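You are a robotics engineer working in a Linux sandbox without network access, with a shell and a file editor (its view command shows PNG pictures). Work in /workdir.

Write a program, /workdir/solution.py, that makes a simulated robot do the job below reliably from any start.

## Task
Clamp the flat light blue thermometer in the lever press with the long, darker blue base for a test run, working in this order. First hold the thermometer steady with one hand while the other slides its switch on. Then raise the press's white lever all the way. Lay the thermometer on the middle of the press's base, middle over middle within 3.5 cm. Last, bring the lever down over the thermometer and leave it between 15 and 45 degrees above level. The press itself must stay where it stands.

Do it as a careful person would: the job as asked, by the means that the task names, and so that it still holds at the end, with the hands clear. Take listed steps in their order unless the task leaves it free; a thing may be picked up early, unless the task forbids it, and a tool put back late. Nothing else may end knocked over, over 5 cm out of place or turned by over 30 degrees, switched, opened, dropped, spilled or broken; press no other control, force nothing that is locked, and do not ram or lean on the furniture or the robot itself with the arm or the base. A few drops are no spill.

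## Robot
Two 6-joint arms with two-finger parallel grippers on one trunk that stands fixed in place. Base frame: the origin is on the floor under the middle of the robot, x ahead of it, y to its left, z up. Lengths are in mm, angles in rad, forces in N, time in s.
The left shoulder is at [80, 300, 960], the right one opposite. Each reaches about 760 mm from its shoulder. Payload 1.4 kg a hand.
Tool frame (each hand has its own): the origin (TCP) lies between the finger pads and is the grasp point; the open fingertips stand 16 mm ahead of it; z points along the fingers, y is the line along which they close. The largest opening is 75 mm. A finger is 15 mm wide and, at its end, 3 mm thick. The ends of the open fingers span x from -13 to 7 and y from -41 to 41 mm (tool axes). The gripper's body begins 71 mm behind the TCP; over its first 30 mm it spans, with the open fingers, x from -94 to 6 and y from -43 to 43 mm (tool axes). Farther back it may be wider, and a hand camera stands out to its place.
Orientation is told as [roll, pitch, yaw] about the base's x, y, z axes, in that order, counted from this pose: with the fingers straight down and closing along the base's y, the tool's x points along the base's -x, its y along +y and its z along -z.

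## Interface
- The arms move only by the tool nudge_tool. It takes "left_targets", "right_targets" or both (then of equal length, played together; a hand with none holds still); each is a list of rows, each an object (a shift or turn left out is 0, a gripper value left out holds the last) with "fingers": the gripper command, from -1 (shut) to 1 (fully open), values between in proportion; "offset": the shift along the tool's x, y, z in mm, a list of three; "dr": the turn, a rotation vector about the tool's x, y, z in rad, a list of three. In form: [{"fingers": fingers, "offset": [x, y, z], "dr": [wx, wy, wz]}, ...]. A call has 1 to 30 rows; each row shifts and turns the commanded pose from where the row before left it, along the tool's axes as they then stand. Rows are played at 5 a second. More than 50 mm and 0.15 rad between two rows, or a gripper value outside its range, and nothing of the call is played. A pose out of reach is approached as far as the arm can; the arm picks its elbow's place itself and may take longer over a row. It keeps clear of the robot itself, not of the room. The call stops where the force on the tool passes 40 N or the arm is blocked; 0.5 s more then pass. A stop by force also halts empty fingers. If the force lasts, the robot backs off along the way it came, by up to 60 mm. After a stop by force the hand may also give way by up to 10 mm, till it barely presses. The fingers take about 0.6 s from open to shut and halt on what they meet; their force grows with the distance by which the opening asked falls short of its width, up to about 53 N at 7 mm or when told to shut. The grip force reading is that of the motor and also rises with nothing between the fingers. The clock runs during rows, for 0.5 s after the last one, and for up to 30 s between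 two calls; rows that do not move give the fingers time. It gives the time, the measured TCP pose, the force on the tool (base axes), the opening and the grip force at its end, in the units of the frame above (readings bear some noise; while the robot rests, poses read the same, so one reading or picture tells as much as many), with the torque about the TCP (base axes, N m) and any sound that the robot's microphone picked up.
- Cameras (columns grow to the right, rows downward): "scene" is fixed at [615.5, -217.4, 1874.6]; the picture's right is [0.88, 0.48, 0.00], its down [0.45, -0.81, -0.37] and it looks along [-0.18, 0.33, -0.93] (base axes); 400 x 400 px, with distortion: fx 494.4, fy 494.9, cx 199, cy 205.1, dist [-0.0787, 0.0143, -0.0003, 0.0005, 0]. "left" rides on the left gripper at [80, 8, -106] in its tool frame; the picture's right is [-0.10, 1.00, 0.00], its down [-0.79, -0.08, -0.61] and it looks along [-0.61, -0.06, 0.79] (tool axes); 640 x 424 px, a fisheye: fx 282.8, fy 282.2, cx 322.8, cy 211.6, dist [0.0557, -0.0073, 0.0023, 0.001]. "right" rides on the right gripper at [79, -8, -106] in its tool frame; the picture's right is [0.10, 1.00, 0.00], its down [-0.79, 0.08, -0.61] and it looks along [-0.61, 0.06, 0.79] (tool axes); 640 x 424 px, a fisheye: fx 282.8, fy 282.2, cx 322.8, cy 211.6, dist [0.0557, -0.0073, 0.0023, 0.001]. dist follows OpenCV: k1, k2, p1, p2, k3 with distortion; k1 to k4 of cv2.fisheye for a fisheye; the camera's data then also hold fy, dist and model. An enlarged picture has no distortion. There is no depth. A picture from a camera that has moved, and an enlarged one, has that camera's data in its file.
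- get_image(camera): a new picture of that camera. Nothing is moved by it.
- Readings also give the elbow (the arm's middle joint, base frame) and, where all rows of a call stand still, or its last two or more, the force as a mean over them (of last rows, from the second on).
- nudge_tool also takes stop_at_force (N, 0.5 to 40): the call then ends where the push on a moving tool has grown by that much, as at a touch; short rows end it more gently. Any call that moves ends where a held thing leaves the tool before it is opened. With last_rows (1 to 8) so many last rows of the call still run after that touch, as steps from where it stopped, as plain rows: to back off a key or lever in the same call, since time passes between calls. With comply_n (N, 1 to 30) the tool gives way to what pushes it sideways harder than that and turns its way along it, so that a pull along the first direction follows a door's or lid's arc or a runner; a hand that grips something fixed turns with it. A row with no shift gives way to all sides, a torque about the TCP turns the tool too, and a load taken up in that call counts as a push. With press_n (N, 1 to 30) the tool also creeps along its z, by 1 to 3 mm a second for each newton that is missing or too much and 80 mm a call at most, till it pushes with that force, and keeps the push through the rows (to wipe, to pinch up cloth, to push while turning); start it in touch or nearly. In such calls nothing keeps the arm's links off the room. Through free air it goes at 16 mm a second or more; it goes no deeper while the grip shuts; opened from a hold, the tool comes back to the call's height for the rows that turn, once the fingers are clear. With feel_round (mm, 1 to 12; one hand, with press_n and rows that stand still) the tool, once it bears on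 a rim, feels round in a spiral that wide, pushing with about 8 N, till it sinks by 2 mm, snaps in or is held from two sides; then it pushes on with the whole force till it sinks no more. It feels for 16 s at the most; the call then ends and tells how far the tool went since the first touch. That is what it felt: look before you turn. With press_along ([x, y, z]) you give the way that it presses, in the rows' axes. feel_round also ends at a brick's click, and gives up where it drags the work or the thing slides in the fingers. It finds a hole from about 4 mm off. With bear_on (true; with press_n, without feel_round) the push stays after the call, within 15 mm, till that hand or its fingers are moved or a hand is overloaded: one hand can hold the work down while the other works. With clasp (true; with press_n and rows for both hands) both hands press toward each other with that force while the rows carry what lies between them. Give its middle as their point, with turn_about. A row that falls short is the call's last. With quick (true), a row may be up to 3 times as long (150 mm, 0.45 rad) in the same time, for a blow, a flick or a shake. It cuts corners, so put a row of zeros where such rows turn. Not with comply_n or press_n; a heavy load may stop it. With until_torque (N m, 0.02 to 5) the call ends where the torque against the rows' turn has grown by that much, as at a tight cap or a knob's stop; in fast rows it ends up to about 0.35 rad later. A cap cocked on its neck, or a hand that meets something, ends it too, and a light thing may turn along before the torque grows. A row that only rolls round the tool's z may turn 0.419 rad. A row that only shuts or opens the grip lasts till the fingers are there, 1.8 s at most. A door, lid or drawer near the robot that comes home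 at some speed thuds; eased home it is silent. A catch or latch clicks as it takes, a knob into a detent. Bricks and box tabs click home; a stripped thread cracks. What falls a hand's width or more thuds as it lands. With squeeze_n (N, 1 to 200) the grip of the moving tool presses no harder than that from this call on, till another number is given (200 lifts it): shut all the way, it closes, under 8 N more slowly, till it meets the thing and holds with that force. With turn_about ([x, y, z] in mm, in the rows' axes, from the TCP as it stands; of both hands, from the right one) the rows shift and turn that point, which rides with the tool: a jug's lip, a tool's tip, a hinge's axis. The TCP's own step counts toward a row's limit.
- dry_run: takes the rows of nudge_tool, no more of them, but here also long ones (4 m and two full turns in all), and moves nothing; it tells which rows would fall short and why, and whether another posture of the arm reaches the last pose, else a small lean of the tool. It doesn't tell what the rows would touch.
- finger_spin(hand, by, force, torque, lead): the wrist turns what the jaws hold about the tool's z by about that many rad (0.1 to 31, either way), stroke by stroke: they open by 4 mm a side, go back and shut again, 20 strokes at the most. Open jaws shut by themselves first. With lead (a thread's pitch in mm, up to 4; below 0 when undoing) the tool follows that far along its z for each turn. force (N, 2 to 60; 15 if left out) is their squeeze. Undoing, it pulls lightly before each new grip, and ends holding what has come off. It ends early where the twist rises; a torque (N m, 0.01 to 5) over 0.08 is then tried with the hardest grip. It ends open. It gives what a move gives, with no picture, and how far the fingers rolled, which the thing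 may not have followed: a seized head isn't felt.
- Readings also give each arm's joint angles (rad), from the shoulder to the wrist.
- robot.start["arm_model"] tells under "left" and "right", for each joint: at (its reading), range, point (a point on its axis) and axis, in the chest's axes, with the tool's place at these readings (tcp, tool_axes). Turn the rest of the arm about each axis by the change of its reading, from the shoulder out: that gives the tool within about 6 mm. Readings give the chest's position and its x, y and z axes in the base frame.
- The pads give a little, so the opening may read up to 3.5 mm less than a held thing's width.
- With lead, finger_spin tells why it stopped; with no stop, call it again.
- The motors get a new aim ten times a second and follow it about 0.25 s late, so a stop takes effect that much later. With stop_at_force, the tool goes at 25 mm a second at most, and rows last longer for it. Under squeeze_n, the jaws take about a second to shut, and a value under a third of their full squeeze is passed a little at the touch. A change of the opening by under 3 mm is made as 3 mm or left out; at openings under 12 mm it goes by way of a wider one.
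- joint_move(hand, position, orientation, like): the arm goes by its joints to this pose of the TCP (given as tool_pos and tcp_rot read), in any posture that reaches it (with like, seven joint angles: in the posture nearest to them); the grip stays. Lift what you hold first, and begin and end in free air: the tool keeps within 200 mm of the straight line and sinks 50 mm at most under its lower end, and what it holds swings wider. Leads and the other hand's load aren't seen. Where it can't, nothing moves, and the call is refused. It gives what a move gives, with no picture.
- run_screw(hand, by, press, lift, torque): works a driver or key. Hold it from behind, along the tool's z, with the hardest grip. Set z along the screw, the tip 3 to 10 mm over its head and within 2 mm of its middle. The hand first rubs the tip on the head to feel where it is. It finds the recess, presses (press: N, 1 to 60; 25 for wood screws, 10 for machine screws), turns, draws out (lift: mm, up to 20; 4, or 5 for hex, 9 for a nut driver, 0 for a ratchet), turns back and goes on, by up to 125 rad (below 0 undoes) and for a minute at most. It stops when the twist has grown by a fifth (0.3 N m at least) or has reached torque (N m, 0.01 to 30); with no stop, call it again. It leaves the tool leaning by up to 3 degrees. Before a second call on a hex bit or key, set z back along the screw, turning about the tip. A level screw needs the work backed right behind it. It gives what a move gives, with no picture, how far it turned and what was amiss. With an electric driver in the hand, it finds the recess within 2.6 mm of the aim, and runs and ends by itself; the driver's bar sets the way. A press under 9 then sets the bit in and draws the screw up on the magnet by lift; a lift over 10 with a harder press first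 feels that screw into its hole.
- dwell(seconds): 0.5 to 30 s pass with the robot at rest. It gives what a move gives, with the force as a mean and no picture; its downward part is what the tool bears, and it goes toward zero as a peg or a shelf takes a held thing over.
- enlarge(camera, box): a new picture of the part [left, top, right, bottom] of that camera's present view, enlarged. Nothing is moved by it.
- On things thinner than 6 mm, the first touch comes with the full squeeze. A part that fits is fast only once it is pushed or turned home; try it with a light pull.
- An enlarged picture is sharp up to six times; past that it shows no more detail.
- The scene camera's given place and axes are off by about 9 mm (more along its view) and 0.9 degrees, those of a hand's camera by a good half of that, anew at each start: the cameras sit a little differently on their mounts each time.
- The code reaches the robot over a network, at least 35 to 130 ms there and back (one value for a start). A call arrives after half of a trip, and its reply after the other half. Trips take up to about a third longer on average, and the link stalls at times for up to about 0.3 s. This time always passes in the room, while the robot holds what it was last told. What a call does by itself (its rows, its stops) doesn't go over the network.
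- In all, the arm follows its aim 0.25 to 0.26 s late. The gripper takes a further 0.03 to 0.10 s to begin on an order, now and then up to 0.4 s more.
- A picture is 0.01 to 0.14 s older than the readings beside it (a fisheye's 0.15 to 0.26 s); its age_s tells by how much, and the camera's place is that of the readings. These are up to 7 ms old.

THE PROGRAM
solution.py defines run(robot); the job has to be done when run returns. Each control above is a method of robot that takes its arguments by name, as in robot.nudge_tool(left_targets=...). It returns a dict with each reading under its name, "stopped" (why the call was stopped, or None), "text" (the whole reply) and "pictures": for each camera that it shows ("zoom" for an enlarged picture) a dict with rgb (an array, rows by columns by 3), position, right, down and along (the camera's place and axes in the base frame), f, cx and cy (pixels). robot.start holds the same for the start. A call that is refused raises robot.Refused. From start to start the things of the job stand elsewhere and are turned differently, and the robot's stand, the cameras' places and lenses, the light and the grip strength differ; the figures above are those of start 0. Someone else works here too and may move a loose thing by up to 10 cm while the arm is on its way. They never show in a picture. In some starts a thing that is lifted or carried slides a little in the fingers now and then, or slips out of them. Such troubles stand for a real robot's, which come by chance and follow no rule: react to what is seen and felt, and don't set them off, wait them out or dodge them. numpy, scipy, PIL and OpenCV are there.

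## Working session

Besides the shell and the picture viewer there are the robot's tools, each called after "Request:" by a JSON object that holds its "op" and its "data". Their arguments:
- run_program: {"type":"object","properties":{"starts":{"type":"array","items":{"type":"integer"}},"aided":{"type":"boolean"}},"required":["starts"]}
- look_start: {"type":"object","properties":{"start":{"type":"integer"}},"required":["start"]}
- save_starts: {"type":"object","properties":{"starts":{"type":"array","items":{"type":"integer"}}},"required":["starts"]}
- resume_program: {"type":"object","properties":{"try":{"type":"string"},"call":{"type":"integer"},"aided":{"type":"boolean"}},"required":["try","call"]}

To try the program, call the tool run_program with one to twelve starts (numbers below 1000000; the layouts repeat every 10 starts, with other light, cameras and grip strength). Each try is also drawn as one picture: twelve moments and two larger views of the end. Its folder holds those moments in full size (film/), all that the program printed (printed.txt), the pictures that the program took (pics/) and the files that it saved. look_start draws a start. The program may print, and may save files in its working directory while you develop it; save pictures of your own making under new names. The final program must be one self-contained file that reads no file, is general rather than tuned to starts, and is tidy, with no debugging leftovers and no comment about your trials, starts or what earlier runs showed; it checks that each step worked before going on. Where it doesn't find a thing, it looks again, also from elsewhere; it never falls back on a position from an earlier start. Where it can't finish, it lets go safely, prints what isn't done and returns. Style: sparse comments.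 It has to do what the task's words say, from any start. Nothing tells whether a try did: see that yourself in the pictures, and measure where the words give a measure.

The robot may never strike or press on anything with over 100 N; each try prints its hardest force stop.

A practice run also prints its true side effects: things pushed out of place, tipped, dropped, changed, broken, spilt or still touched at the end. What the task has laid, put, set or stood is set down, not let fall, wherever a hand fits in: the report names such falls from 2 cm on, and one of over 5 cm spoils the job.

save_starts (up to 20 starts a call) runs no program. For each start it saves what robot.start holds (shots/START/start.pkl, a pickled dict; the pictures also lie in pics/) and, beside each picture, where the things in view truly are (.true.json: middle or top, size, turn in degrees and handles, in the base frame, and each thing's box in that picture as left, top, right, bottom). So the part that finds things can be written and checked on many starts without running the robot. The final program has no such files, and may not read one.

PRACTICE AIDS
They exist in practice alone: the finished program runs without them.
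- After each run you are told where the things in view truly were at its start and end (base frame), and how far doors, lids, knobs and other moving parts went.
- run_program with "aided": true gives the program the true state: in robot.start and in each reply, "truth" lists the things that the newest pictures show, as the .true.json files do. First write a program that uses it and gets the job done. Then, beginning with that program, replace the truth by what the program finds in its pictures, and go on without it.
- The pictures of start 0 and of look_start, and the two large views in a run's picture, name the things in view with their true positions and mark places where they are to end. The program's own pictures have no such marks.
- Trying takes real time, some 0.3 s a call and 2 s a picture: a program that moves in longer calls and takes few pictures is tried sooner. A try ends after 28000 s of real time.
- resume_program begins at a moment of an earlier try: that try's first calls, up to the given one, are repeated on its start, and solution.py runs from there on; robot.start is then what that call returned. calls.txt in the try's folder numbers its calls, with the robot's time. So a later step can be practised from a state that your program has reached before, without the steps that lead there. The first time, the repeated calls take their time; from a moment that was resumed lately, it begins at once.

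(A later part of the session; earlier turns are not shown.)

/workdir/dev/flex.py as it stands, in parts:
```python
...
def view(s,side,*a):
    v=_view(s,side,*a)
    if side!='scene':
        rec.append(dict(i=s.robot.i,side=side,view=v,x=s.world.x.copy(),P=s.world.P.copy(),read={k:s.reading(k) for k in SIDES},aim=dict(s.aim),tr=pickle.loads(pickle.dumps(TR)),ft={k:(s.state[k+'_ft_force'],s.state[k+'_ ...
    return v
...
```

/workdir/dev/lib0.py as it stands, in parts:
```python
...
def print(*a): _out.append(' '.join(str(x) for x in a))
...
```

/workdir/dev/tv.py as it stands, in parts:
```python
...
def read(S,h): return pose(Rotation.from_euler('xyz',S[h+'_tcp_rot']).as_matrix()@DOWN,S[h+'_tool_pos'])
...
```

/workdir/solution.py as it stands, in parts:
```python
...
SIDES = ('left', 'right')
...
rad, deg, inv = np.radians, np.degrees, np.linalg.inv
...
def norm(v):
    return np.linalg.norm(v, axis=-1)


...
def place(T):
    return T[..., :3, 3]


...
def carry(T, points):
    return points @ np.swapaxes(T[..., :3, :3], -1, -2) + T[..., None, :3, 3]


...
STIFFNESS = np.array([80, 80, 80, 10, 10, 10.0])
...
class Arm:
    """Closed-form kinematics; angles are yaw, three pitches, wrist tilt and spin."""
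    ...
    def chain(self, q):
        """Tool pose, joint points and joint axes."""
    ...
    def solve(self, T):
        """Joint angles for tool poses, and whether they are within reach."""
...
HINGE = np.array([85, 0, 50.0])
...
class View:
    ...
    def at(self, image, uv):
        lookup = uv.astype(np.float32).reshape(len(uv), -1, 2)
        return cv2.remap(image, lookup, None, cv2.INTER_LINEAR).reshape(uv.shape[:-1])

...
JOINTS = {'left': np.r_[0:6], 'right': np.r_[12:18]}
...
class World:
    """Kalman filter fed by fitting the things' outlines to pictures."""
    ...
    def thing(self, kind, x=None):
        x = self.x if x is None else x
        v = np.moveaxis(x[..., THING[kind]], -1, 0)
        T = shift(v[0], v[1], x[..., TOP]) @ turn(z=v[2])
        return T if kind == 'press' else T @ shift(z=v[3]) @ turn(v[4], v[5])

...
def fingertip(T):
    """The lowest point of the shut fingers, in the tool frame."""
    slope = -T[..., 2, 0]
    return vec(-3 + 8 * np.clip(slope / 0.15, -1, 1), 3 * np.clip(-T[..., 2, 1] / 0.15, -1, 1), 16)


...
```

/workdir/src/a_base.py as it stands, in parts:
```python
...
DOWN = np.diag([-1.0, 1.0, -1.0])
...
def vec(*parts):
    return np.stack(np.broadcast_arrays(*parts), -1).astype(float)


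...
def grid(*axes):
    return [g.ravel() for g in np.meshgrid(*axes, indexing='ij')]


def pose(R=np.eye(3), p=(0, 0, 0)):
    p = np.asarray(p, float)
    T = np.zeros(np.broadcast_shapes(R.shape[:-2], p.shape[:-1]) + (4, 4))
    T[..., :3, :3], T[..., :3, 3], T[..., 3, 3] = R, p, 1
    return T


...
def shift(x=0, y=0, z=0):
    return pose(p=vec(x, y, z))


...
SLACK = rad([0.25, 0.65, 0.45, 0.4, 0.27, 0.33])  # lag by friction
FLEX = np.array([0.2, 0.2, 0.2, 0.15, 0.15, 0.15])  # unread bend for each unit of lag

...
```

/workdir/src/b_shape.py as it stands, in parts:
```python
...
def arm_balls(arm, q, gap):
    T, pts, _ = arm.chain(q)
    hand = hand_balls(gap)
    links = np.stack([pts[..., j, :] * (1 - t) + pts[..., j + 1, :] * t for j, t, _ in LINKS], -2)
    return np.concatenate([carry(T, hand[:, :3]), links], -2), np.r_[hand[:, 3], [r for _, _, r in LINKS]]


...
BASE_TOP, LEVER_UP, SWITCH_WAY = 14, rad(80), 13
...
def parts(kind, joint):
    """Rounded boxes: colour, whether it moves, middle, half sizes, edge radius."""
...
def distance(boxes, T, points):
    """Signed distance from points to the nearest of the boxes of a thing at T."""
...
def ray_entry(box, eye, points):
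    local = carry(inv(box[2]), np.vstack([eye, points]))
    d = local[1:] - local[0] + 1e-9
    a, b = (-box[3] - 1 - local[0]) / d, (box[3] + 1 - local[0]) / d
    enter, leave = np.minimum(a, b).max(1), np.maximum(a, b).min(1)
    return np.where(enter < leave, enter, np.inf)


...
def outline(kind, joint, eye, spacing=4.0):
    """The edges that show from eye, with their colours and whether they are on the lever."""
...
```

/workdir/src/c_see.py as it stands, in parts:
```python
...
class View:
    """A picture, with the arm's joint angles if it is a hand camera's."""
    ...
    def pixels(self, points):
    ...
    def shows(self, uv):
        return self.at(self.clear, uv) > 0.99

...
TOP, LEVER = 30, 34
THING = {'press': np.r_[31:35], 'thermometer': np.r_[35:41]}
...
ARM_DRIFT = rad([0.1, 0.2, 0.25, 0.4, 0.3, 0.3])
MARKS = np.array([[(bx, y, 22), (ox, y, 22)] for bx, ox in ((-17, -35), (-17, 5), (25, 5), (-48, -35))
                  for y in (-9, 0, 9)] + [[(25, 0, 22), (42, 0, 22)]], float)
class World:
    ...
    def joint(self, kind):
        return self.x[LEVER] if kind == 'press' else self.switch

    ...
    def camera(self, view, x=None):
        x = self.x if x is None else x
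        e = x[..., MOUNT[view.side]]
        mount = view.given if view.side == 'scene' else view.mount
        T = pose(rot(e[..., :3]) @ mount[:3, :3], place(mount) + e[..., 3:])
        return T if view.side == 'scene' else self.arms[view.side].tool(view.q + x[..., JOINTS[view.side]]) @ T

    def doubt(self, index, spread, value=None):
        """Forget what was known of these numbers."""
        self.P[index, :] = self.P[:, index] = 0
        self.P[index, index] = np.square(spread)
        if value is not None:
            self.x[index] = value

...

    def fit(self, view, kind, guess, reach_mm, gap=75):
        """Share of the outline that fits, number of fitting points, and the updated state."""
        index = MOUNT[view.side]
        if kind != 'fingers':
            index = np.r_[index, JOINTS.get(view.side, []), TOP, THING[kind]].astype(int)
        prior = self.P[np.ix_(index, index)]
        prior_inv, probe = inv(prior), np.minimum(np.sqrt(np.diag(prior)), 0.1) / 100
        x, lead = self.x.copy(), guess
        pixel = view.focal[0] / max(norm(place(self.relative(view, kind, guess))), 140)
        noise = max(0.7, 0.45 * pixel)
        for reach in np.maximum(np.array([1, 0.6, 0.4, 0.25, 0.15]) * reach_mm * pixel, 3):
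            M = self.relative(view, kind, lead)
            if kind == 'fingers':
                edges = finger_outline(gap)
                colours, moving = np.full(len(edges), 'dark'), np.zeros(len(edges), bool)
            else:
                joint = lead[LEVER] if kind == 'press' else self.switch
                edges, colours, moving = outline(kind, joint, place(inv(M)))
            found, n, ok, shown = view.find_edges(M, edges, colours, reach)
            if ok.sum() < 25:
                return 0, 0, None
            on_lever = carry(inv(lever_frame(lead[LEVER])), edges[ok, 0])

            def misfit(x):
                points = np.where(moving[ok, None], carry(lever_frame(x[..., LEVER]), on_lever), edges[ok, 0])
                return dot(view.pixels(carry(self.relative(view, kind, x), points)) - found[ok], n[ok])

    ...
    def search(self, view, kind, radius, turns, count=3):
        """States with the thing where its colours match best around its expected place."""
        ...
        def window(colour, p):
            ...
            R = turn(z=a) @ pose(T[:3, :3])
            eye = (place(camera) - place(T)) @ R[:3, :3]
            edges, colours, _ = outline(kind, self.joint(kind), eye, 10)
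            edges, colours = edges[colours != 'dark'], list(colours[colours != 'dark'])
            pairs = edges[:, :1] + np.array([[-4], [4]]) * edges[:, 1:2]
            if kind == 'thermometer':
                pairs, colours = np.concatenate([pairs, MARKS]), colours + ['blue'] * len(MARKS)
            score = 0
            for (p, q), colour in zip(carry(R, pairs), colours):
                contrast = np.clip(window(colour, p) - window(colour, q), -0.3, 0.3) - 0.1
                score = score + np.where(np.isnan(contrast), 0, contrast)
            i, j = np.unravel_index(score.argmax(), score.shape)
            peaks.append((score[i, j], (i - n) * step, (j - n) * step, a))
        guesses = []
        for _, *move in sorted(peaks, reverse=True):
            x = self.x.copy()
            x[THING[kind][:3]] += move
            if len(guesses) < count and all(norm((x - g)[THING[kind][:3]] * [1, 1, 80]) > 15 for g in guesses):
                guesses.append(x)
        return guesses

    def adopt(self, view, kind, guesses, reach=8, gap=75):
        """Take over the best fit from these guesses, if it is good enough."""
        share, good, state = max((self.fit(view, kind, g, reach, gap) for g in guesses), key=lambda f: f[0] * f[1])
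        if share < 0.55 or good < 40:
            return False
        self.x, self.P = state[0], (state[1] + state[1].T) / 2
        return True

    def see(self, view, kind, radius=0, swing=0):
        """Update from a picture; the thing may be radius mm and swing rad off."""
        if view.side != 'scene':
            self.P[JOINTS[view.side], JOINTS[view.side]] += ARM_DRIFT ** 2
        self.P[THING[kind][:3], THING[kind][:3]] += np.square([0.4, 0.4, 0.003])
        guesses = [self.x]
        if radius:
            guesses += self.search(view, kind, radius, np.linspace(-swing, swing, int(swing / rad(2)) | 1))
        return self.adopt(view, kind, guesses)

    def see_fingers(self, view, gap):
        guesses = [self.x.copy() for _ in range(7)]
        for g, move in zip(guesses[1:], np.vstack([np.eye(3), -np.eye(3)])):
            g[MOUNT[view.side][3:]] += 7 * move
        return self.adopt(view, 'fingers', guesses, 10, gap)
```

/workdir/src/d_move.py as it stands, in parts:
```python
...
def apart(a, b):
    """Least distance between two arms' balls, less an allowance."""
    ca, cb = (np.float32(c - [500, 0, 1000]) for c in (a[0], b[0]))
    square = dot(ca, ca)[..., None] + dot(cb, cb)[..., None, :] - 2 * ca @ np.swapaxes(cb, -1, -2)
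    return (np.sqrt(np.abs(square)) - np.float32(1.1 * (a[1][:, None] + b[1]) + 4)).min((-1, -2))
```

```bash
cd /workdir; cat > dev/flex3.py <<'E'
import pickle
exec(open('/workdir/runs/015_start6/solution.py').read().split('# ---- dev hooks')[0])
np.set_printoptions(precision=1,suppress=True,linewidth=220)
rec,ad=pickle.load(open('/tmp/flex.pkl','rb'))
arms={}
for k in ad: arms[k]=Arm.__new__(Arm); arms[k].__dict__=ad[k]
FL=np.array([.1,.095,.1,.05,.05,.06])
for r in rec:
    if r['i'] not in (22,32,36,42,46,50,54,58,79,88,90,92,94,96,98): continue
    w=World(arms,880); w.x=r['x']; P=w.thing('press'); out=[]; F=np.zeros(3); M=np.zeros(3)
    for s in SIDES:
        lag=r['aim'][s]-r['read'][s]; q=r['read'][s]+w.x[JOINTS[s]]-FL*lag
        T,pts,axes=arms[s].chain(q); at=place(T) if s=='left' else carry(T,fingertip(T)[None])[0]
        J=np.hstack([np.cross(axes,at-pts)/1000,axes]); wr=np.linalg.solve(J,STIFFNESS*lag)
        f,m=wr[:3]@P[:3,:3],wr[3:]@P[:3,:3]; p=carry(inv(P),at[None])[0]
        if s=='left' and r['i'] in (22,79): continue
        F+=f; M+=m+np.cross(p/1000,f); out.append(f'{s[0]} f{f} m{m}')
        if s=='left':
            d=p-HINGE; L=inv(P)@T; out.append(f'a{deg(np.arctan2(d[2],-d[0])):.1f} r{norm(d[[0,2]]):.1f} y{d[1]:.1f} hinge{(m+np.cross(d/1000,f))[1]:.2f}')
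    print(r['i'],*out,'| F',F,'M',M,r['tr']['pill crusher']['yaw'],r['tr']['pill crusher lever']['now'])
r=[r for r in rec if r['i']==88][0]; print(deg(r['read']['left']))
r=[r for r in rec if r['i']==98][0]; print(deg(r['read']['left']))
E
python dev/flex3.py
```

```text
22 r f[  2.9  -1.6 -30.1] m[-0.1  0.5  0.9] | F [  2.9  -1.6 -30.1] M [ 0.2 -0.7  1. ] 29.0 -0.0
32 l f[10.6 -9.1  9.3] m[ 2.3  1.1 -2.7] a-0.0 r169.6 y2.1 hinge2.71 r f[  1.   -0.3 -27.7] m[-0.1  0.4  0.8] | F [ 11.6  -9.4 -18.4] M [ 2.9  1.7 -1.1] 29.0 0.5
36 l f[ 0.9 -0.6 11.1] m[0.1 0.3 0.1] a-0.1 r169.5 y2.0 hinge2.19 r f[  0.3  -0.6 -27.6] m[-0.1  0.3  0.7] | F [  1.2  -1.2 -16.5] M [0.3 0.4 0.9] 29.0 0.7
42 l f[-0.9  0.2 17.3] m[ 0.3 -0.4  0.4] a1.4 r170.2 y2.4 hinge2.59 r f[ -4.    1.8 -28.1] m[ 0.  -0.5 -0.8] | F [ -4.9   2.  -10.7] M [ 0.5 -0.7 -0.5] 29.0 2.5
46 l f[ 0.1 -0.2 19.6] m[ 0.7 -0.8 -0. ] a7.4 r168.7 y2.2 hinge2.50 r f[ -6.3   3.  -28.4] m[ 0.1 -0.8 -1.3] | F [-6.1  2.8 -8.8] M [ 1.  -1.2 -1.5] 29.0 8.7
50 l f[16.7 -9.8 21.2] m[ 3.3 -0.6 -4.6] a15.8 r170.2 y1.8 hinge3.66 r f[ -2.6  -0.6 -28.1] m[-0.   0.1  0.5] | F [ 14.1 -10.4  -6.8] M [ 4.5  1.6 -3.4] 28.0 16.7
54 l f[11.7 -4.2 15.8] m[ 1.  -0.4 -2. ] a25.6 r169.7 y2.4 hinge2.92 r f[ -9.3   0.  -28.6] m[ 0.2 -0.8 -1.1] | F [  2.3  -4.2 -12.7] M [ 1.9  0.  -3. ] 26.0 26.4
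58 l f[13.  -4.8 13.1] m[ 0.5 -0.1 -1.6] a35.1 r168.9 y3.6 hinge2.93 r f[ -8.4  -1.7 -27.9] m[ 0.  -0.1  0. ] | F [  4.6  -6.5 -14.8] M [ 1.5  1.  -1.3] 25.0 35.6
79 r f[ 10.2  -3.1 -31. ] m[0.  2.1 2.5] | F [ 10.2  -3.1 -31. ] M [-0.1 -0.4  2.7] 24.0 40.9
88 l f[12.4 -3.8 11.8] m[0.6 1.7 0. ] a40.8 r160.3 y2.5 hinge4.42 r f[ -1.3  -2.8 -28.8] m[-0.   1.2  1.6] | F [ 11.   -6.6 -17. ] M [1.  2.8 2. ] 24.0 42.0
90 l f[7.1 1.9 4.8] m[-1.5 -1.   0.1] a41.3 r160.2 y3.5 hinge0.34 r f[ -3.3  -3.6 -28.7] m[-0.   1.3  1.8] | F [  3.7  -1.7 -24. ] M [-2.  -0.8  2. ] 24.0 42.3
92 l f[8.  1.8 6.4] m[-1.5 -1.   0.1] a41.2 r159.1 y4.1 hinge0.59 r f[ -7.6  -2.5 -30.2] m[0.2 0.6 1. ] | F [  0.5  -0.6 -23.8] M [-1.7 -1.7  1.2] 24.0 42.5
94 l f[8.2 2.3 6.6] m[-1.8 -1.5  0.1] a41.6 r158.2 y5.8 hinge0.11 r f[  0.5  -3.  -29.5] m[0.1 1.3 1.7] | F [  8.7  -0.7 -22.9] M [-2.1 -1.4  1.9] 26.0 42.8
96 l f[11.7 -1.8 12.7] m[-0.5 -0.1  0.4] a42.4 r156.3 y7.8 hinge2.58 r f[ -5.8  -1.2 -30.7] m[ 0.1 -0.   0.1] | F [  5.9  -2.9 -18. ] M [-0.2 -0.7  0.6] 27.0 43.5
98 l f[12.4 -1.3 16.2] m[-0.1  0.3  0.4] a44.3 r153.4 y10.1 hinge3.45 r f[ -7.5  -2.2 -30.1] m[0.1 0.3 0.5] | F [  4.9  -3.5 -13.9] M [0.3 0.3 1. ] 30.0 45.1
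[-41.2  17.2 100.6 -22.4 -15.4  36.8]
[-40.   17.3 101.3 -26.2 -16.9  36.7]
```

```bash
cd /workdir; python - <<'E'
import cv2,numpy as np
f=[cv2.resize(cv2.imread(f'/workdir/runs/015_start6/pics/{n}.png'),(480,480)) for n in ('000_scene','002_scene','003_zoom')]
cv2.imwrite('/tmp/b.png',np.hstack(f))
E
grep '^  see' runs/015_start6/out.txt | head -22 | cut -c1-150; cat dev/x2.py | head -60; cat dev/tv.py
```

```text
  see 0 left finge True (0.87, 68) 
  see 1 right finge True (0.94, 73) 
  see 4 scene press True (0.91, 185) moved [-14.1  -1.3  10.1] [ 0.  -0.  28.2] at [535.2  -2.5 893.4] 28.2 j0.0
  see 5 scene therm False (0.49, 64) moved [0. 0. 0.] [-0.  0.  0.] at [550.    0.  893.4] 0.0 j0.0
  see 7 scene press True (0.94, 192) moved [-0.1 -0.6 -2.1] [ 0.2 -0.2  0. ] at [533.5  -9.6 890.9] 28.2 j0.1
  see 9 scene therm False (0.0, 0) moved [0. 0. 0.] [ 0. -0. -0.] at [550.    0.  890.9] 0.0 j0.1
  see 12 left press True (0.91, 203) moved [ 11.4   3.  -11.5] [-1.   2.3  2.8] at [540.7   2.2 883.4] 28.6 j0.0
  see 16 right press True (0.94, 204) moved [-2.4  5.6 -9.4] [0.5 1.2 3. ] at [545.4   3.2 882.6] 29.1 j-0.1
  see 21 right press True (0.76, 133) moved [1.9 0.2 2. ] [ 0.3 -0.4 -0. ] at [547.5   3.3 880.9] 28.9 j-0.2
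  see 24 right press True (0.75, 114) moved [ 0.3  0.3 -0.4] [-0.1  0.2 -0.2] at [547.4   3.8 880.4] 28.8 j-0.2
  see 35 left press True (0.62, 90) moved [ 0.2 -1.7  1.4] [-0.1  0.2  0. ] at [548.1   3.3 879.4] 28.8 j-0.2
  see 38 left press True (0.59, 49) moved [-0.9  1.2 -1.7] [0.3 0.2 0.1] at [548.    3.4 879.6] 28.8 j-0.1
  see 78 right press False (0.48, 64) moved [0. 0. 0.] [-0.  0.  0.] at [548.    3.4 879.6] 28.8 j38.5
  see 80 left press True (0.83, 83) moved [2.2 2.1 0. ] [ 0.1  0.1 -4.4] at [549.3   5.7 879.6] 24.3 j40.5
  see 84 right press False (0.54, 66) moved [ 0. -0. -0.] [-0.  0. -0.] at [549.3   5.7 879.6] 24.3 j40.5
  see 87 right press True (0.55, 64) moved [-4.1 -2.   3. ] [-0.1 -0.2 -0.2] at [546.4   3.6 879.9] 24.1 j40.9
  see 97 left press True (0.72, 70) moved [-0.5  0.3 -0. ] [ 0.1 -0.1 -0.2] at [546.2   3.8 880.3] 24.1 j41.0
  see 100 left press True (0.64, 55) moved [2.8 0.9 0.2] [-0.2 -0.   0.4] at [546.5   4.  880.1] 24.0 j41.0
  see 123 right press False (0.0, 0) moved [ 0. -0. -0.] [ 0.  0. -0.] at [546.5   4.  880.1] 24.0 j40.0
  see 125 left press False (0.0, 0) moved [0. 0. 0.] [-0.  0. -0.] at [546.5   4.  880.1] 24.0 j40.0
  see 129 right press False (0.0, 0) moved [-0.  0.  0.] [-0.  0. -0.] at [546.5   4.  880.1] 24.0 j40.0
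  see 132 right press False (0.0, 0) moved [0. 0. 0.] [ 0.  0. -0.] at [546.5   4.  880.1] 24.0 j40.0

def survey(b):
    w = b.world
    for side in SIDES:
        w.see_fingers(View(b.robot.start['pictures'][side], side, b.arms[side], b.reading(side)), b.gap(side))
    v = View(b.robot.start['pictures']['scene'])
    w.doubt(THING['press'], [300, 300, 3, .01], [550, 0, 0, 0]); w.see(v, 'press', 400, np.pi)
    w.doubt(THING['thermometer'], [300, 300, 3, .2, .003, .003], [550, 0, 0, 0, 0, 0]); w.see(v, 'thermometer', 400, np.pi)
    w.see(b.view('scene', place(w.thing('press')) + 25 * EZ, 135), 'press')
    w.see(b.view('scene', place(w.thing('thermometer')), 75), 'thermometer')
    for side in SIDES:
        T = b.tool(side); b.rest[side] = b.arms[side].solve(shift(T[0, 3] + 10, T[1, 3], w.top + 150) @ leaning(0, rad(25)))[0]
    b.send({s: [b.arms[s].solve(shift(z=70) @ b.tool(s))[0], b.rest[s]] for s in SIDES})

def run(robot):
    b = Body(robot); w = b.world; survey(b); say(truth()); s = 'right'; a = b.arms[s]
    def plan():
        roll, pitch, flip = grid(rad([22, 25]), rad(np.arange(-60, 61, 5)), [0, np.pi])
        F = turn(x=roll) @ turn(y=pitch) @ pose(DOWN) @ turn(z=flip)
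        plus = np.where(flip == 0, 1, -1)
        corners = carry(F, vec(np.array([6, -11.])[None], plus[:, None] * 28, 16))
        low = corners[np.arange(len(F)), corners[..., 2].argmin(1)]; mid = corners.mean(1)
        mix = np.clip(np.abs(pitch) / rad(30), 0, 1) * 0.6
        p = vec(-35 - (mid[:, 0] + mix * (low[:, 0] - mid[:, 0])), 19.5 - low[:, 1], 26.5 - low[:, 2])
        G = pose(p=p) @ F; T = w.thing('thermometer') @ G
        q, ok = a.solve(T); q1, ok1 = a.solve(T @ shift(z=-70))
        room = b.room(s, q, 56, touch=('thermometer',))
        cost = np.abs(pitch) + 0.1 * np.abs(q[:, 5]) + (q[:, 2] < 0.5) - 0.1 * np.minimum(room, 2) + 100 * ~(ok & ok1)
        i = cost.argmin(); say('plan', deg(roll[i]), deg(pitch[i]), room[i], deg(q[i]), cost[i]); return G[i]
    G = plan()
    for back in (90, 55, 30, 30):
        T = w.thing('thermometer') @ G @ shift(z=-back)
        b.travel(s, T, 56)
        w.put(w.thing('thermometer')); w.see(b.view(s), 'thermometer', 130, rad(20)); say(truth())
    G = plan()
    T = w.thing('thermometer') @ G
    b.travel(s, T @ shift(z=-20), 56); b.line(s, T); say('miss', place(b.tool(s)) - place(T)); n = robot.n; b.settle(s, T); say('miss', place(b.tool(s)) - place(T), robot.n - n)
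    w.put(w.thing('thermometer')); w.see(b.view(s), 'thermometer'); say('rel', place(inv(w.thing('thermometer')) @ b.tool(s)) - place(G))
    for f in (2, 4, 7, 10, 14, 19, 25, 35):
        b.fingers(s, 0, f); b.send({s: [b.led(s)]}, rest=6); b.view(s); say(f, 'gap', b.gap(s), b.state[s + '_grasp_force'], truth())
        if TRUTH['bath thermometer switch']['now'] > 12.5: break
    b.fingers(s, 56); b.line(s, T @ shift(z=-40)); b.view(s); b.travel(s, a.tool(b.rest[s]), 56)
    b.view('scene', place(w.thing('thermometer')), 75); say(truth())
import pickle,glob,time,json,sys
exec(open('../src/a_base.py').read()+open('../src/b_shape.py').read()+open('../src/c_see.py').read())
np.set_printoptions(precision=1,suppress=True,linewidth=200)
def read(S,h): return pose(Rotation.from_euler('xyz',S[h+'_tcp_rot']).as_matrix()@DOWN,S[h+'_tool_pos'])
_fit=World.fit; LOG=[]
def fit(s,*a):
    r=_fit(s,*a); LOG.append((round(float(r[0]),2),int(r[1]))); return r
World.fit=fit
if __name__=='__main__':
  for f in sorted(glob.glob('../shots/*/start.pkl'),key=lambda f:int(f.split('/')[2]))[:int(sys.argv[1])]:
    st=pickle.load(open(f,'rb')); tr={t['name']:t for t in json.load(open(f[:-9]+'pics/000_scene.true.json'))['things']}
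    arms={h:Arm(st,h) for h in SIDES}; w=World(arms,880); out=[f.split('/')[2]]; t0=time.time()
    for h in SIDES:
        LOG.clear(); ok=w.see_fingers(View(st['pictures'][h],h,arms[h],arms[h].solve(read(st,h))[0]),75); out+=[ok,max(LOG)]
    v=View(st['pictures']['scene'])
    for kind,name in (('press','pill crusher'),('thermometer','bath thermometer')):
        if kind=='press': w.doubt(THING[kind],[300,300,3,.01],[550,0,0,0])
        else: w.doubt(THING[kind],[300,300,3,.2,.003,.003],[550,0,0,0,0,0])
        LOG.clear(); ok=w.see(v,kind,400,np.pi); T=w.thing(kind)
        out+=[ok,LOG[1:],(place(T)-tr[name]['centre'])[:2],round(deg(wrap(heading(T)-rad(tr[name]['yaw']+(kind!='press')*90))),1)]
    print(*out,round(w.top),round(time.time()-t0,1))
```

View /tmp/b.png

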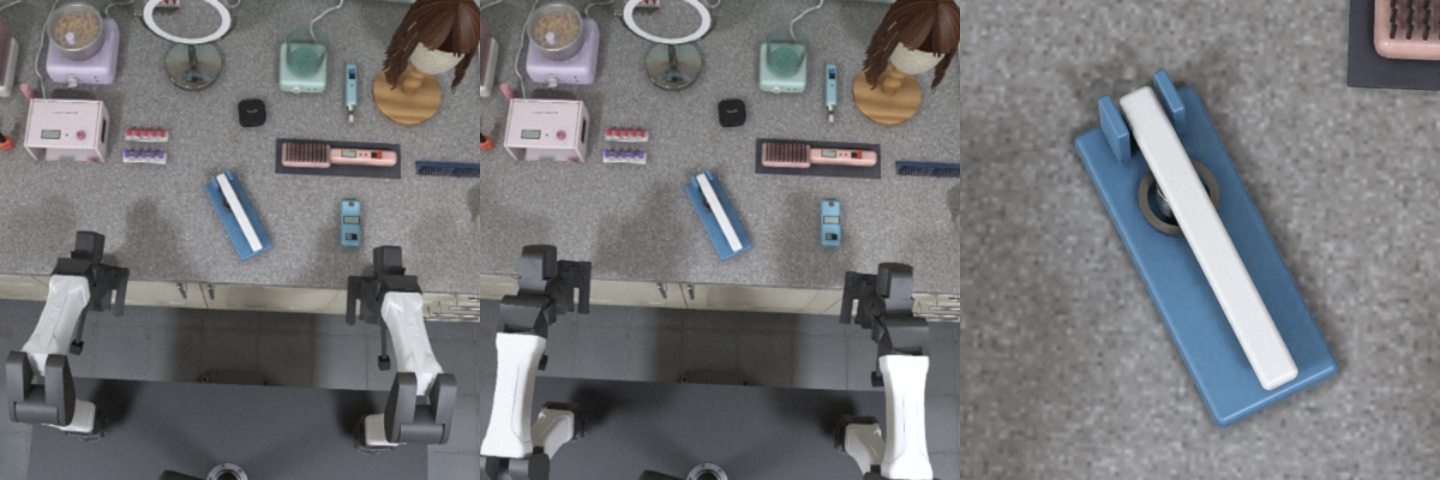

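```bash
cd /workdir; python - <<'E'
import cv2,numpy as np,glob
fs=sorted(glob.glob('/workdir/runs/014_start1/pics/*.png')); print([f.split('/')[-1][:-4] for f in fs])
z=[f for f in fs if 'zoom' in f]; r=[f for f in fs if 'right' in f]
ims=[cv2.resize(cv2.imread(f),(300,300)) for f in z[1:]]+[cv2.imread(f)[60:360,170:470] for f in (r[3],r[5],r[-1])]
cv2.imwrite('/tmp/b.png',np.hstack(ims))
E
```

```text
['000_left', '000_right', '000_scene', '001_zoom', '002_zoom', '007_right', '009_right', '011_right', '014_right', '018_right', '022_right', '026_right', '029_right', '033_right', '037_right', '040_right', '044_right', '046_zoom']
```

View /tmp/b.png

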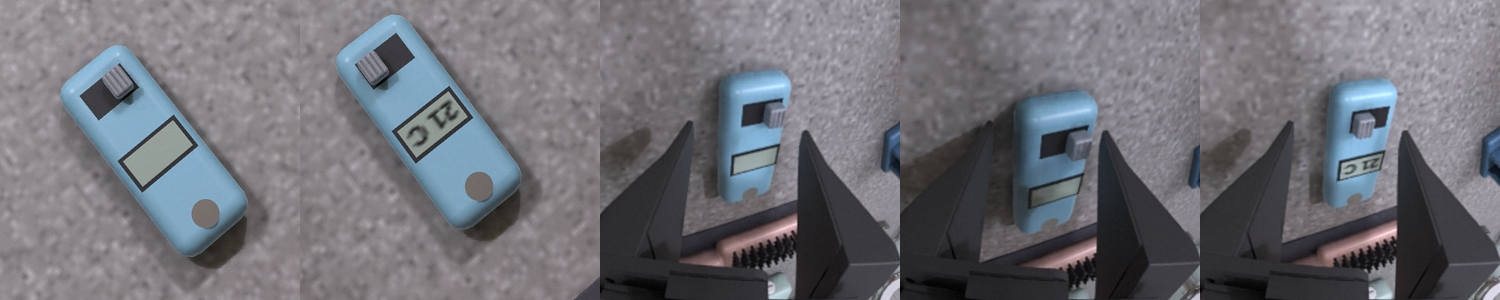

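```bash
cd /workdir; python - <<'E'
import re
s=open('src/a_base.py').read()
s=s.replace("FLEX = np.array([0.2, 0.2, 0.2, 0.15, 0.15, 0.15])","FLEX = np.array([0.1, 0.095, 0.1, 0.05, 0.05, 0.06])")
open('src/a_base.py','w').write(s)

s=open('src/b_shape.py').read()
s=s.replace("    return np.where(enter < leave, enter, np.inf)","    return np.where(np.maximum(enter, 0) < leave, enter, np.inf)")
open('src/b_shape.py','w').write(s)

s=open('src/c_see.py').read()
s=s.replace('''    def fit(self, view, kind, guess, reach_mm, gap=75):''','''    def edges(self, kind, x, eye):
        """A thing's outline, allowing for the other thing before or behind it."""
        joint = {'press': x[LEVER], 'thermometer': self.switch}
        edges, colours, moving = outline(kind, joint.pop(kind), eye)
        other, = joint
        points = carry(inv(self.thing(other, x)) @ self.thing(kind, x), np.vstack([eye, edges[:, 0] + edges[:, 1]]))
        entry = np.array([ray_entry(box, points[0], points[1:]) for box in parts(other, joint[other])])
        if kind == 'thermometer':
            colours = np.where((colours == 'blue') & np.isfinite(entry[0]), 'white', colours)
        shown = (entry[1:5].min(0) if kind == 'thermometer' else entry[0]) > 1
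        return edges[shown], colours[shown], moving[shown]

    def fit(self, view, kind, guess, reach_mm, gap=75):''')
s=s.replace('''                joint = lead[LEVER] if kind == 'press' else self.switch
                edges, colours, moving = outline(kind, joint, place(inv(M)))
''','''                edges, colours, moving = self.edges(kind, lead, place(inv(M)))
            if len(edges) < 25:
                return 0, 0, None
''')
s=s.replace("return self.x[LEVER] if kind == 'press' else self.switch","return np.clip(self.x[LEVER], 0, LEVER_UP) if kind == 'press' else self.switch")
s=s.replace('''            for (p, q), colour in zip(carry(R, pairs), colours):
                contrast = np.clip(window(colour, p) - window(colour, q), -0.3, 0.3) - 0.1
                score = score + np.where(np.isnan(contrast), 0, contrast)
''','''            for k, ((p, q), colour) in enumerate(zip(carry(R, pairs), colours)):
                contrast = np.clip(window(colour, p) - window(colour, q), -0.3, 0.3)
                if kind == 'thermometer' and k < len(edges):  # bluer than the counter, less so than the press
                    contrast = np.maximum(contrast, -0.6 * contrast)
                score = score + np.where(np.isnan(contrast), 0, contrast - 0.1)
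''')
s=s.replace('''    def adopt(self, view, kind, guesses, reach=8, gap=75):''','''    def adopt(self, view, kind, guesses, needed, reach=8, gap=75):''')
s=s.replace("if share < 0.55 or good < 40:","if share < needed or good < 40:")
s=s.replace('''    def see(self, view, kind, radius=0, swing=0):''','''    def see(self, view, kind, radius=0, swing=0, needed=0.55):''')
s=s.replace('''        return self.adopt(view, kind, guesses)
''','''        if kind == 'thermometer' and swing > np.pi / 2:
            guesses += [g + np.pi * (np.arange(len(g)) == THING[kind][2]) for g in guesses[1:]]
        return self.adopt(view, kind, guesses, needed)

    def see_lever(self, view):
        self.doubt(LEVER, 1)
        guesses = np.tile(self.x, (15, 1))
        guesses[1:, LEVER] = np.linspace(0, LEVER_UP, 14)
        return self.adopt(view, 'press', guesses, 0.6)
''')
s=s.replace("return self.adopt(view, 'fingers', guesses, 10, gap)","""return self.adopt(view, 'fingers', guesses, 0.55, 10, gap)

    def sample(self, view, colour, points):
        uv = view.pixels(carry(inv(self.camera(view)), points))
        return np.where(view.shows(uv), view.at(view.maps[colour], uv), np.nan)

    def display_contrast(self, view):
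        patch = vec(*grid(np.arange(0, 10.5), np.arange(-12, 12.5)), 22.3)
        dark = self.sample(view, 'dark', carry(self.thing('thermometer'), patch))
        return 2 * np.subtract(*np.percentile(dark, [92, 30]))

    def bare_counter(self, view):
        \"\"\"Which cells of the map look like the counter around the two things.\"\"\"
        points = vec(*MAP, self.top)
        look = np.dstack([self.sample(view, colour, points) for colour in ('blue', 'green', 'dark')])
        look = cv2.medianBlur(np.nan_to_num(look, nan=9), 5)
        press, body = (distance(parts(kind, 0), self.thing(kind), points) for kind in THING)
        usual = np.median(look[np.abs(np.minimum(press, body) - 35) < 15], 0)
        return (np.abs(look - usual) < [0.09, 0.07, 0.2]).all(-1) | (body < 22)""")
s=s.replace('''MARKS = np.array(''','''MAP = np.meshgrid(np.arange(200, 850, 5), np.arange(-550, 550, 5), indexing='ij')
MARKS = np.array(''')
open('src/c_see.py','w').write(s)
E
cat > dev/tb.py <<'E'
exec(open('tv.py').read().split("if __name__")[0])
ims=[]
for f in sorted(glob.glob('../shots/*/start.pkl'),key=lambda f:int(f.split('/')[2])):
    st=pickle.load(open(f,'rb')); tr={t['name']:t for t in json.load(open(f[:-9]+'pics/000_scene.true.json'))['things']}
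    arms={h:Arm(st,h) for h in SIDES}; w=World(arms,880); v=View(st['pictures']['scene'])
    w.doubt(THING['press'],[300,300,3,.01],[550,0,0,0]); w.see(v,'press',400,np.pi)
    w.doubt(THING['thermometer'],[300,300,3,.2,.003,.003],[550,0,0,0,0,0])
    gs=w.search(v,'thermometer',400,np.linspace(-np.pi,np.pi,91),6)
    d=[int(norm(g[35:37]-tr['bath thermometer']['centre'][:2])) for g in gs]
    if d[0]>25: print(f,d)
    w.x=gs[int(np.argmin(np.array(d)>25))]
    b=w.bare_counter(v); uv=v.pixels(carry(inv(w.camera(v)),vec(*MAP,w.top))).astype(np.float32)
    im=cv2.remap(np.array(st['pictures']['scene']['rgb']),uv,None,cv2.INTER_LINEAR); im[b,1]=np.minimum(255,im[b,1].astype(int)+60)
    ims.append(im[::-1,::-1,::-1])
ims=ims[:39]+ims[:3]
cv2.imwrite('/tmp/a.png',np.vstack([np.hstack(ims[i:i+6]) for i in range(0,42,6)]))
E
cd dev; time python tb.py
```

```text
real	1m15.574s
user	1m14.221s
sys	0m1.122s
```

View /tmp/a.png

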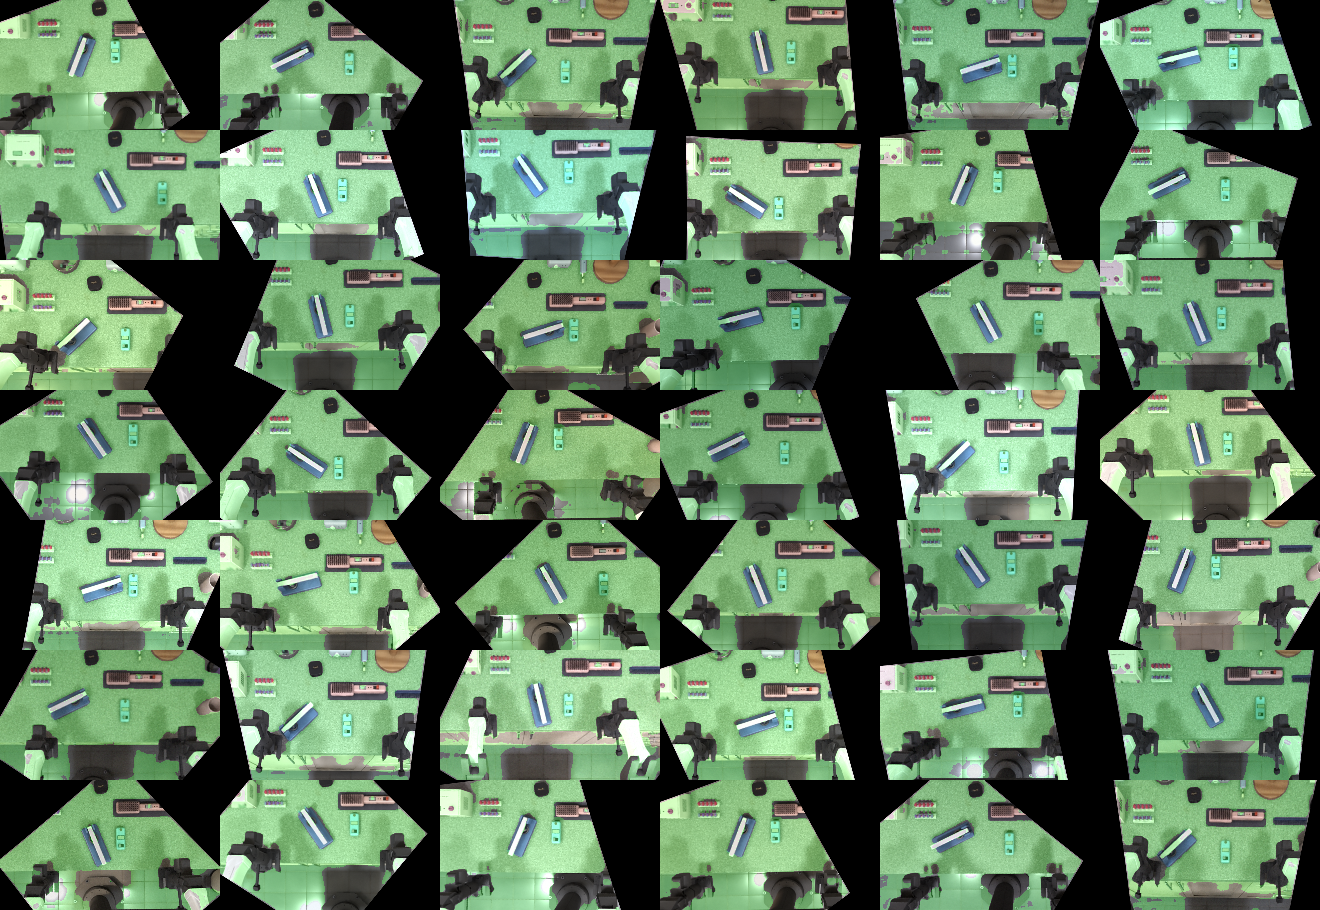

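```bash
cd /workdir; grep -l "dry_run" dev/*.py; grep -il "other arm\|meet" runs/*/printed.txt runs/*/out.txt 2>/dev/null; cat dev/x1.py | head -50; cat runs/013_start3/out.txt 2>/dev/null | cut -c1-250 | head -40
```

```text
dev/e1.py
dev/x1.py

import pickle
def run(robot):
    st=robot.start; arms={h:Arm(st,h) for h in SIDES}; log=[]; S=dict(st)
    def read(h): return pose(Rotation.from_euler('xyz',S[h+'_tcp_rot']).as_matrix()@DOWN,S[h+'_tool_pos'])
    cmd={h:arms[h].solve(read(h))[0] for h in SIDES}
    def rows(h,q1):
        a=arms[h]
        for n in range(1,200):
            T=a.tool(np.linspace(cmd[h],q1,n+1)); D=inv(T[:-1])@T[1:]
            if norm(place(D)).max()<40 and norm(rotvec(D)).max()<.13: break
        return [{'offset':p.tolist(),'dr':w.tolist()} for p,w in zip(place(D),rotvec(D))]
    def go(h,q1,tag='',f=None):
        r=rows(h,q1)
        if f is not None: r[0]['fingers']=f; r+=[{}]*2
        for i in range(0,len(r),30): rep=robot.nudge_tool(**{h+'_targets':r[i:i+30]}); S.update(rep)
        cmd[h]=q1; log.append((tag,h,q1,arms[h].solve(read(h))[0],rep))
    def to(h,T,tag='',f=None):
        q,ok=arms[h].solve(T); assert ok,(h,tag); go(h,q,tag,f)
    def pic(c): log.append(('pic',c,dict(S),robot.get_image(camera=c)))
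    try:
        for h in SIDES: to(h,shift(z=80)@read(h)); to(h,shift(330,read(h)[1,3],1030)@leaning(0,rad(25)))
        to('left',shift(480,60,1080)@leaning(rad(-30),rad(50)))
        to('right',shift(400,-130,1090)@leaning(rad(55),rad(55)))
        for f in (1,-1):
            for sp in (0,-80,80):
                to('left',shift(480,60,1080)@leaning(rad(-30),rad(50),rad(sp)),f=f); pic('right')
        rng=np.random.default_rng(0)
        to('left',shift(460,120,1000)@leaning(rad(-30),rad(35)),f=1)
        to('right',shift(460,-160,1000)@leaning(rad(20),rad(35)))
        for h in SIDES:
            q0=cmd[h]
            for k in range(14): go(h,q0+rng.choice([-1,1],6)*rng.uniform(.01,.04,6),'fr')
        for k in range(3):
            lean,sp=((35,0),(35,80),(28,-60))[k]
            to('right',shift(430,-160,1000)@leaning(rad(30),rad(lean),rad(sp)),f=-1); to('left',shift(430,20,1000)@leaning(rad(-30),rad(lean),rad(-sp)),f=-1)
            R=arms['right'].tool(cmd['right'])[:3,:3]
            log.append(('dry',dict(S),robot.dry_run(right_targets=[{'offset':(R.T@[0,8,0]).tolist()}]*30)))
    finally:
        pickle.dump((st,log),open('log.pkl','wb'))
```

```bash
cd /workdir; cat > /tmp/d.py <<'E'
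exec(open('/workdir/dev/off.py').read().split("if __name__")[0])
for r in ('012_start3','013_start3'):
    try: st,log=pickle.load(open(f'/workdir/runs/{r}/log.pkl','rb'))
    except Exception as e: print(r,e); continue
    arms={h:Arm(st,h) for h in SIDES}
    for e in log:
        if e[0]=='dry':
            S=e[1]; print(r,e[2]['text'][:420].replace('\n',' | '))
            T={h:pose(Rotation.from_euler('xyz',S[h+'_tcp_rot']).as_matrix()@DOWN,S[h+'_tool_pos']) for h in SIDES}
            L=arm_balls(arms['left'],arms['left'].solve(T['left'])[0],0)
            print([round(float(apart(arm_balls(arms['right'],arms['right'].solve(shift(y=8*k)@T['right'])[0],0),L))) for k in range(0,24)])
E
python /tmp/d.py
```

```text
013_start3 right hand would fall short: row 13, 14, 15, 16, 17, 18, 19, 20, 21, 22, 23, 24, 25, 26, 27, 28, 29, 30 (row 13: the arm would meet the other arm; short by 4.0 mm and 0.0 rad; no clear posture reaches the last pose from here)
[73, 65, 57, 49, 41, 33, 25, 17, 9, 1, -7, -14, -22, -29, -35, -36, -30, -33, -37, -40, -43, -43, -49, -57]
013_start3 right hand would fall short: row 27, 28, 29, 30 (row 27: the arm would meet the other arm; short by 9.0 mm and 0.0 rad; no clear posture reaches the last pose from here; it does with the tool turned by [0.157, 0.14, 0.14] rad about the base axes)
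[55, 47, 39, 31, 23, 15, 7, -1, -9, -17, -25, -33, -41, -49, -56, -48, -41, -33, -25, -20, -16, -23, -29, -22]
013_start3 right hand would fall short: row 5, 6, 7, 8, 9, 10, 11, 12, 13, 14, 15, 16, 17, 18, 19, 20, 21, 22, 23, 24, 25, 26, 27, 28, 29, 30 (row 5: the arm would meet the other arm; short by 8.0 mm and 0.0 rad; no clear posture reaches the last pose from here)
[26, 18, 10, 2, -6, -14, -22, -30, -38, -41, -39, -33, -38, -42, -44, -52, -60, -68, -76, -81, -78, -85, -81, -79]
```

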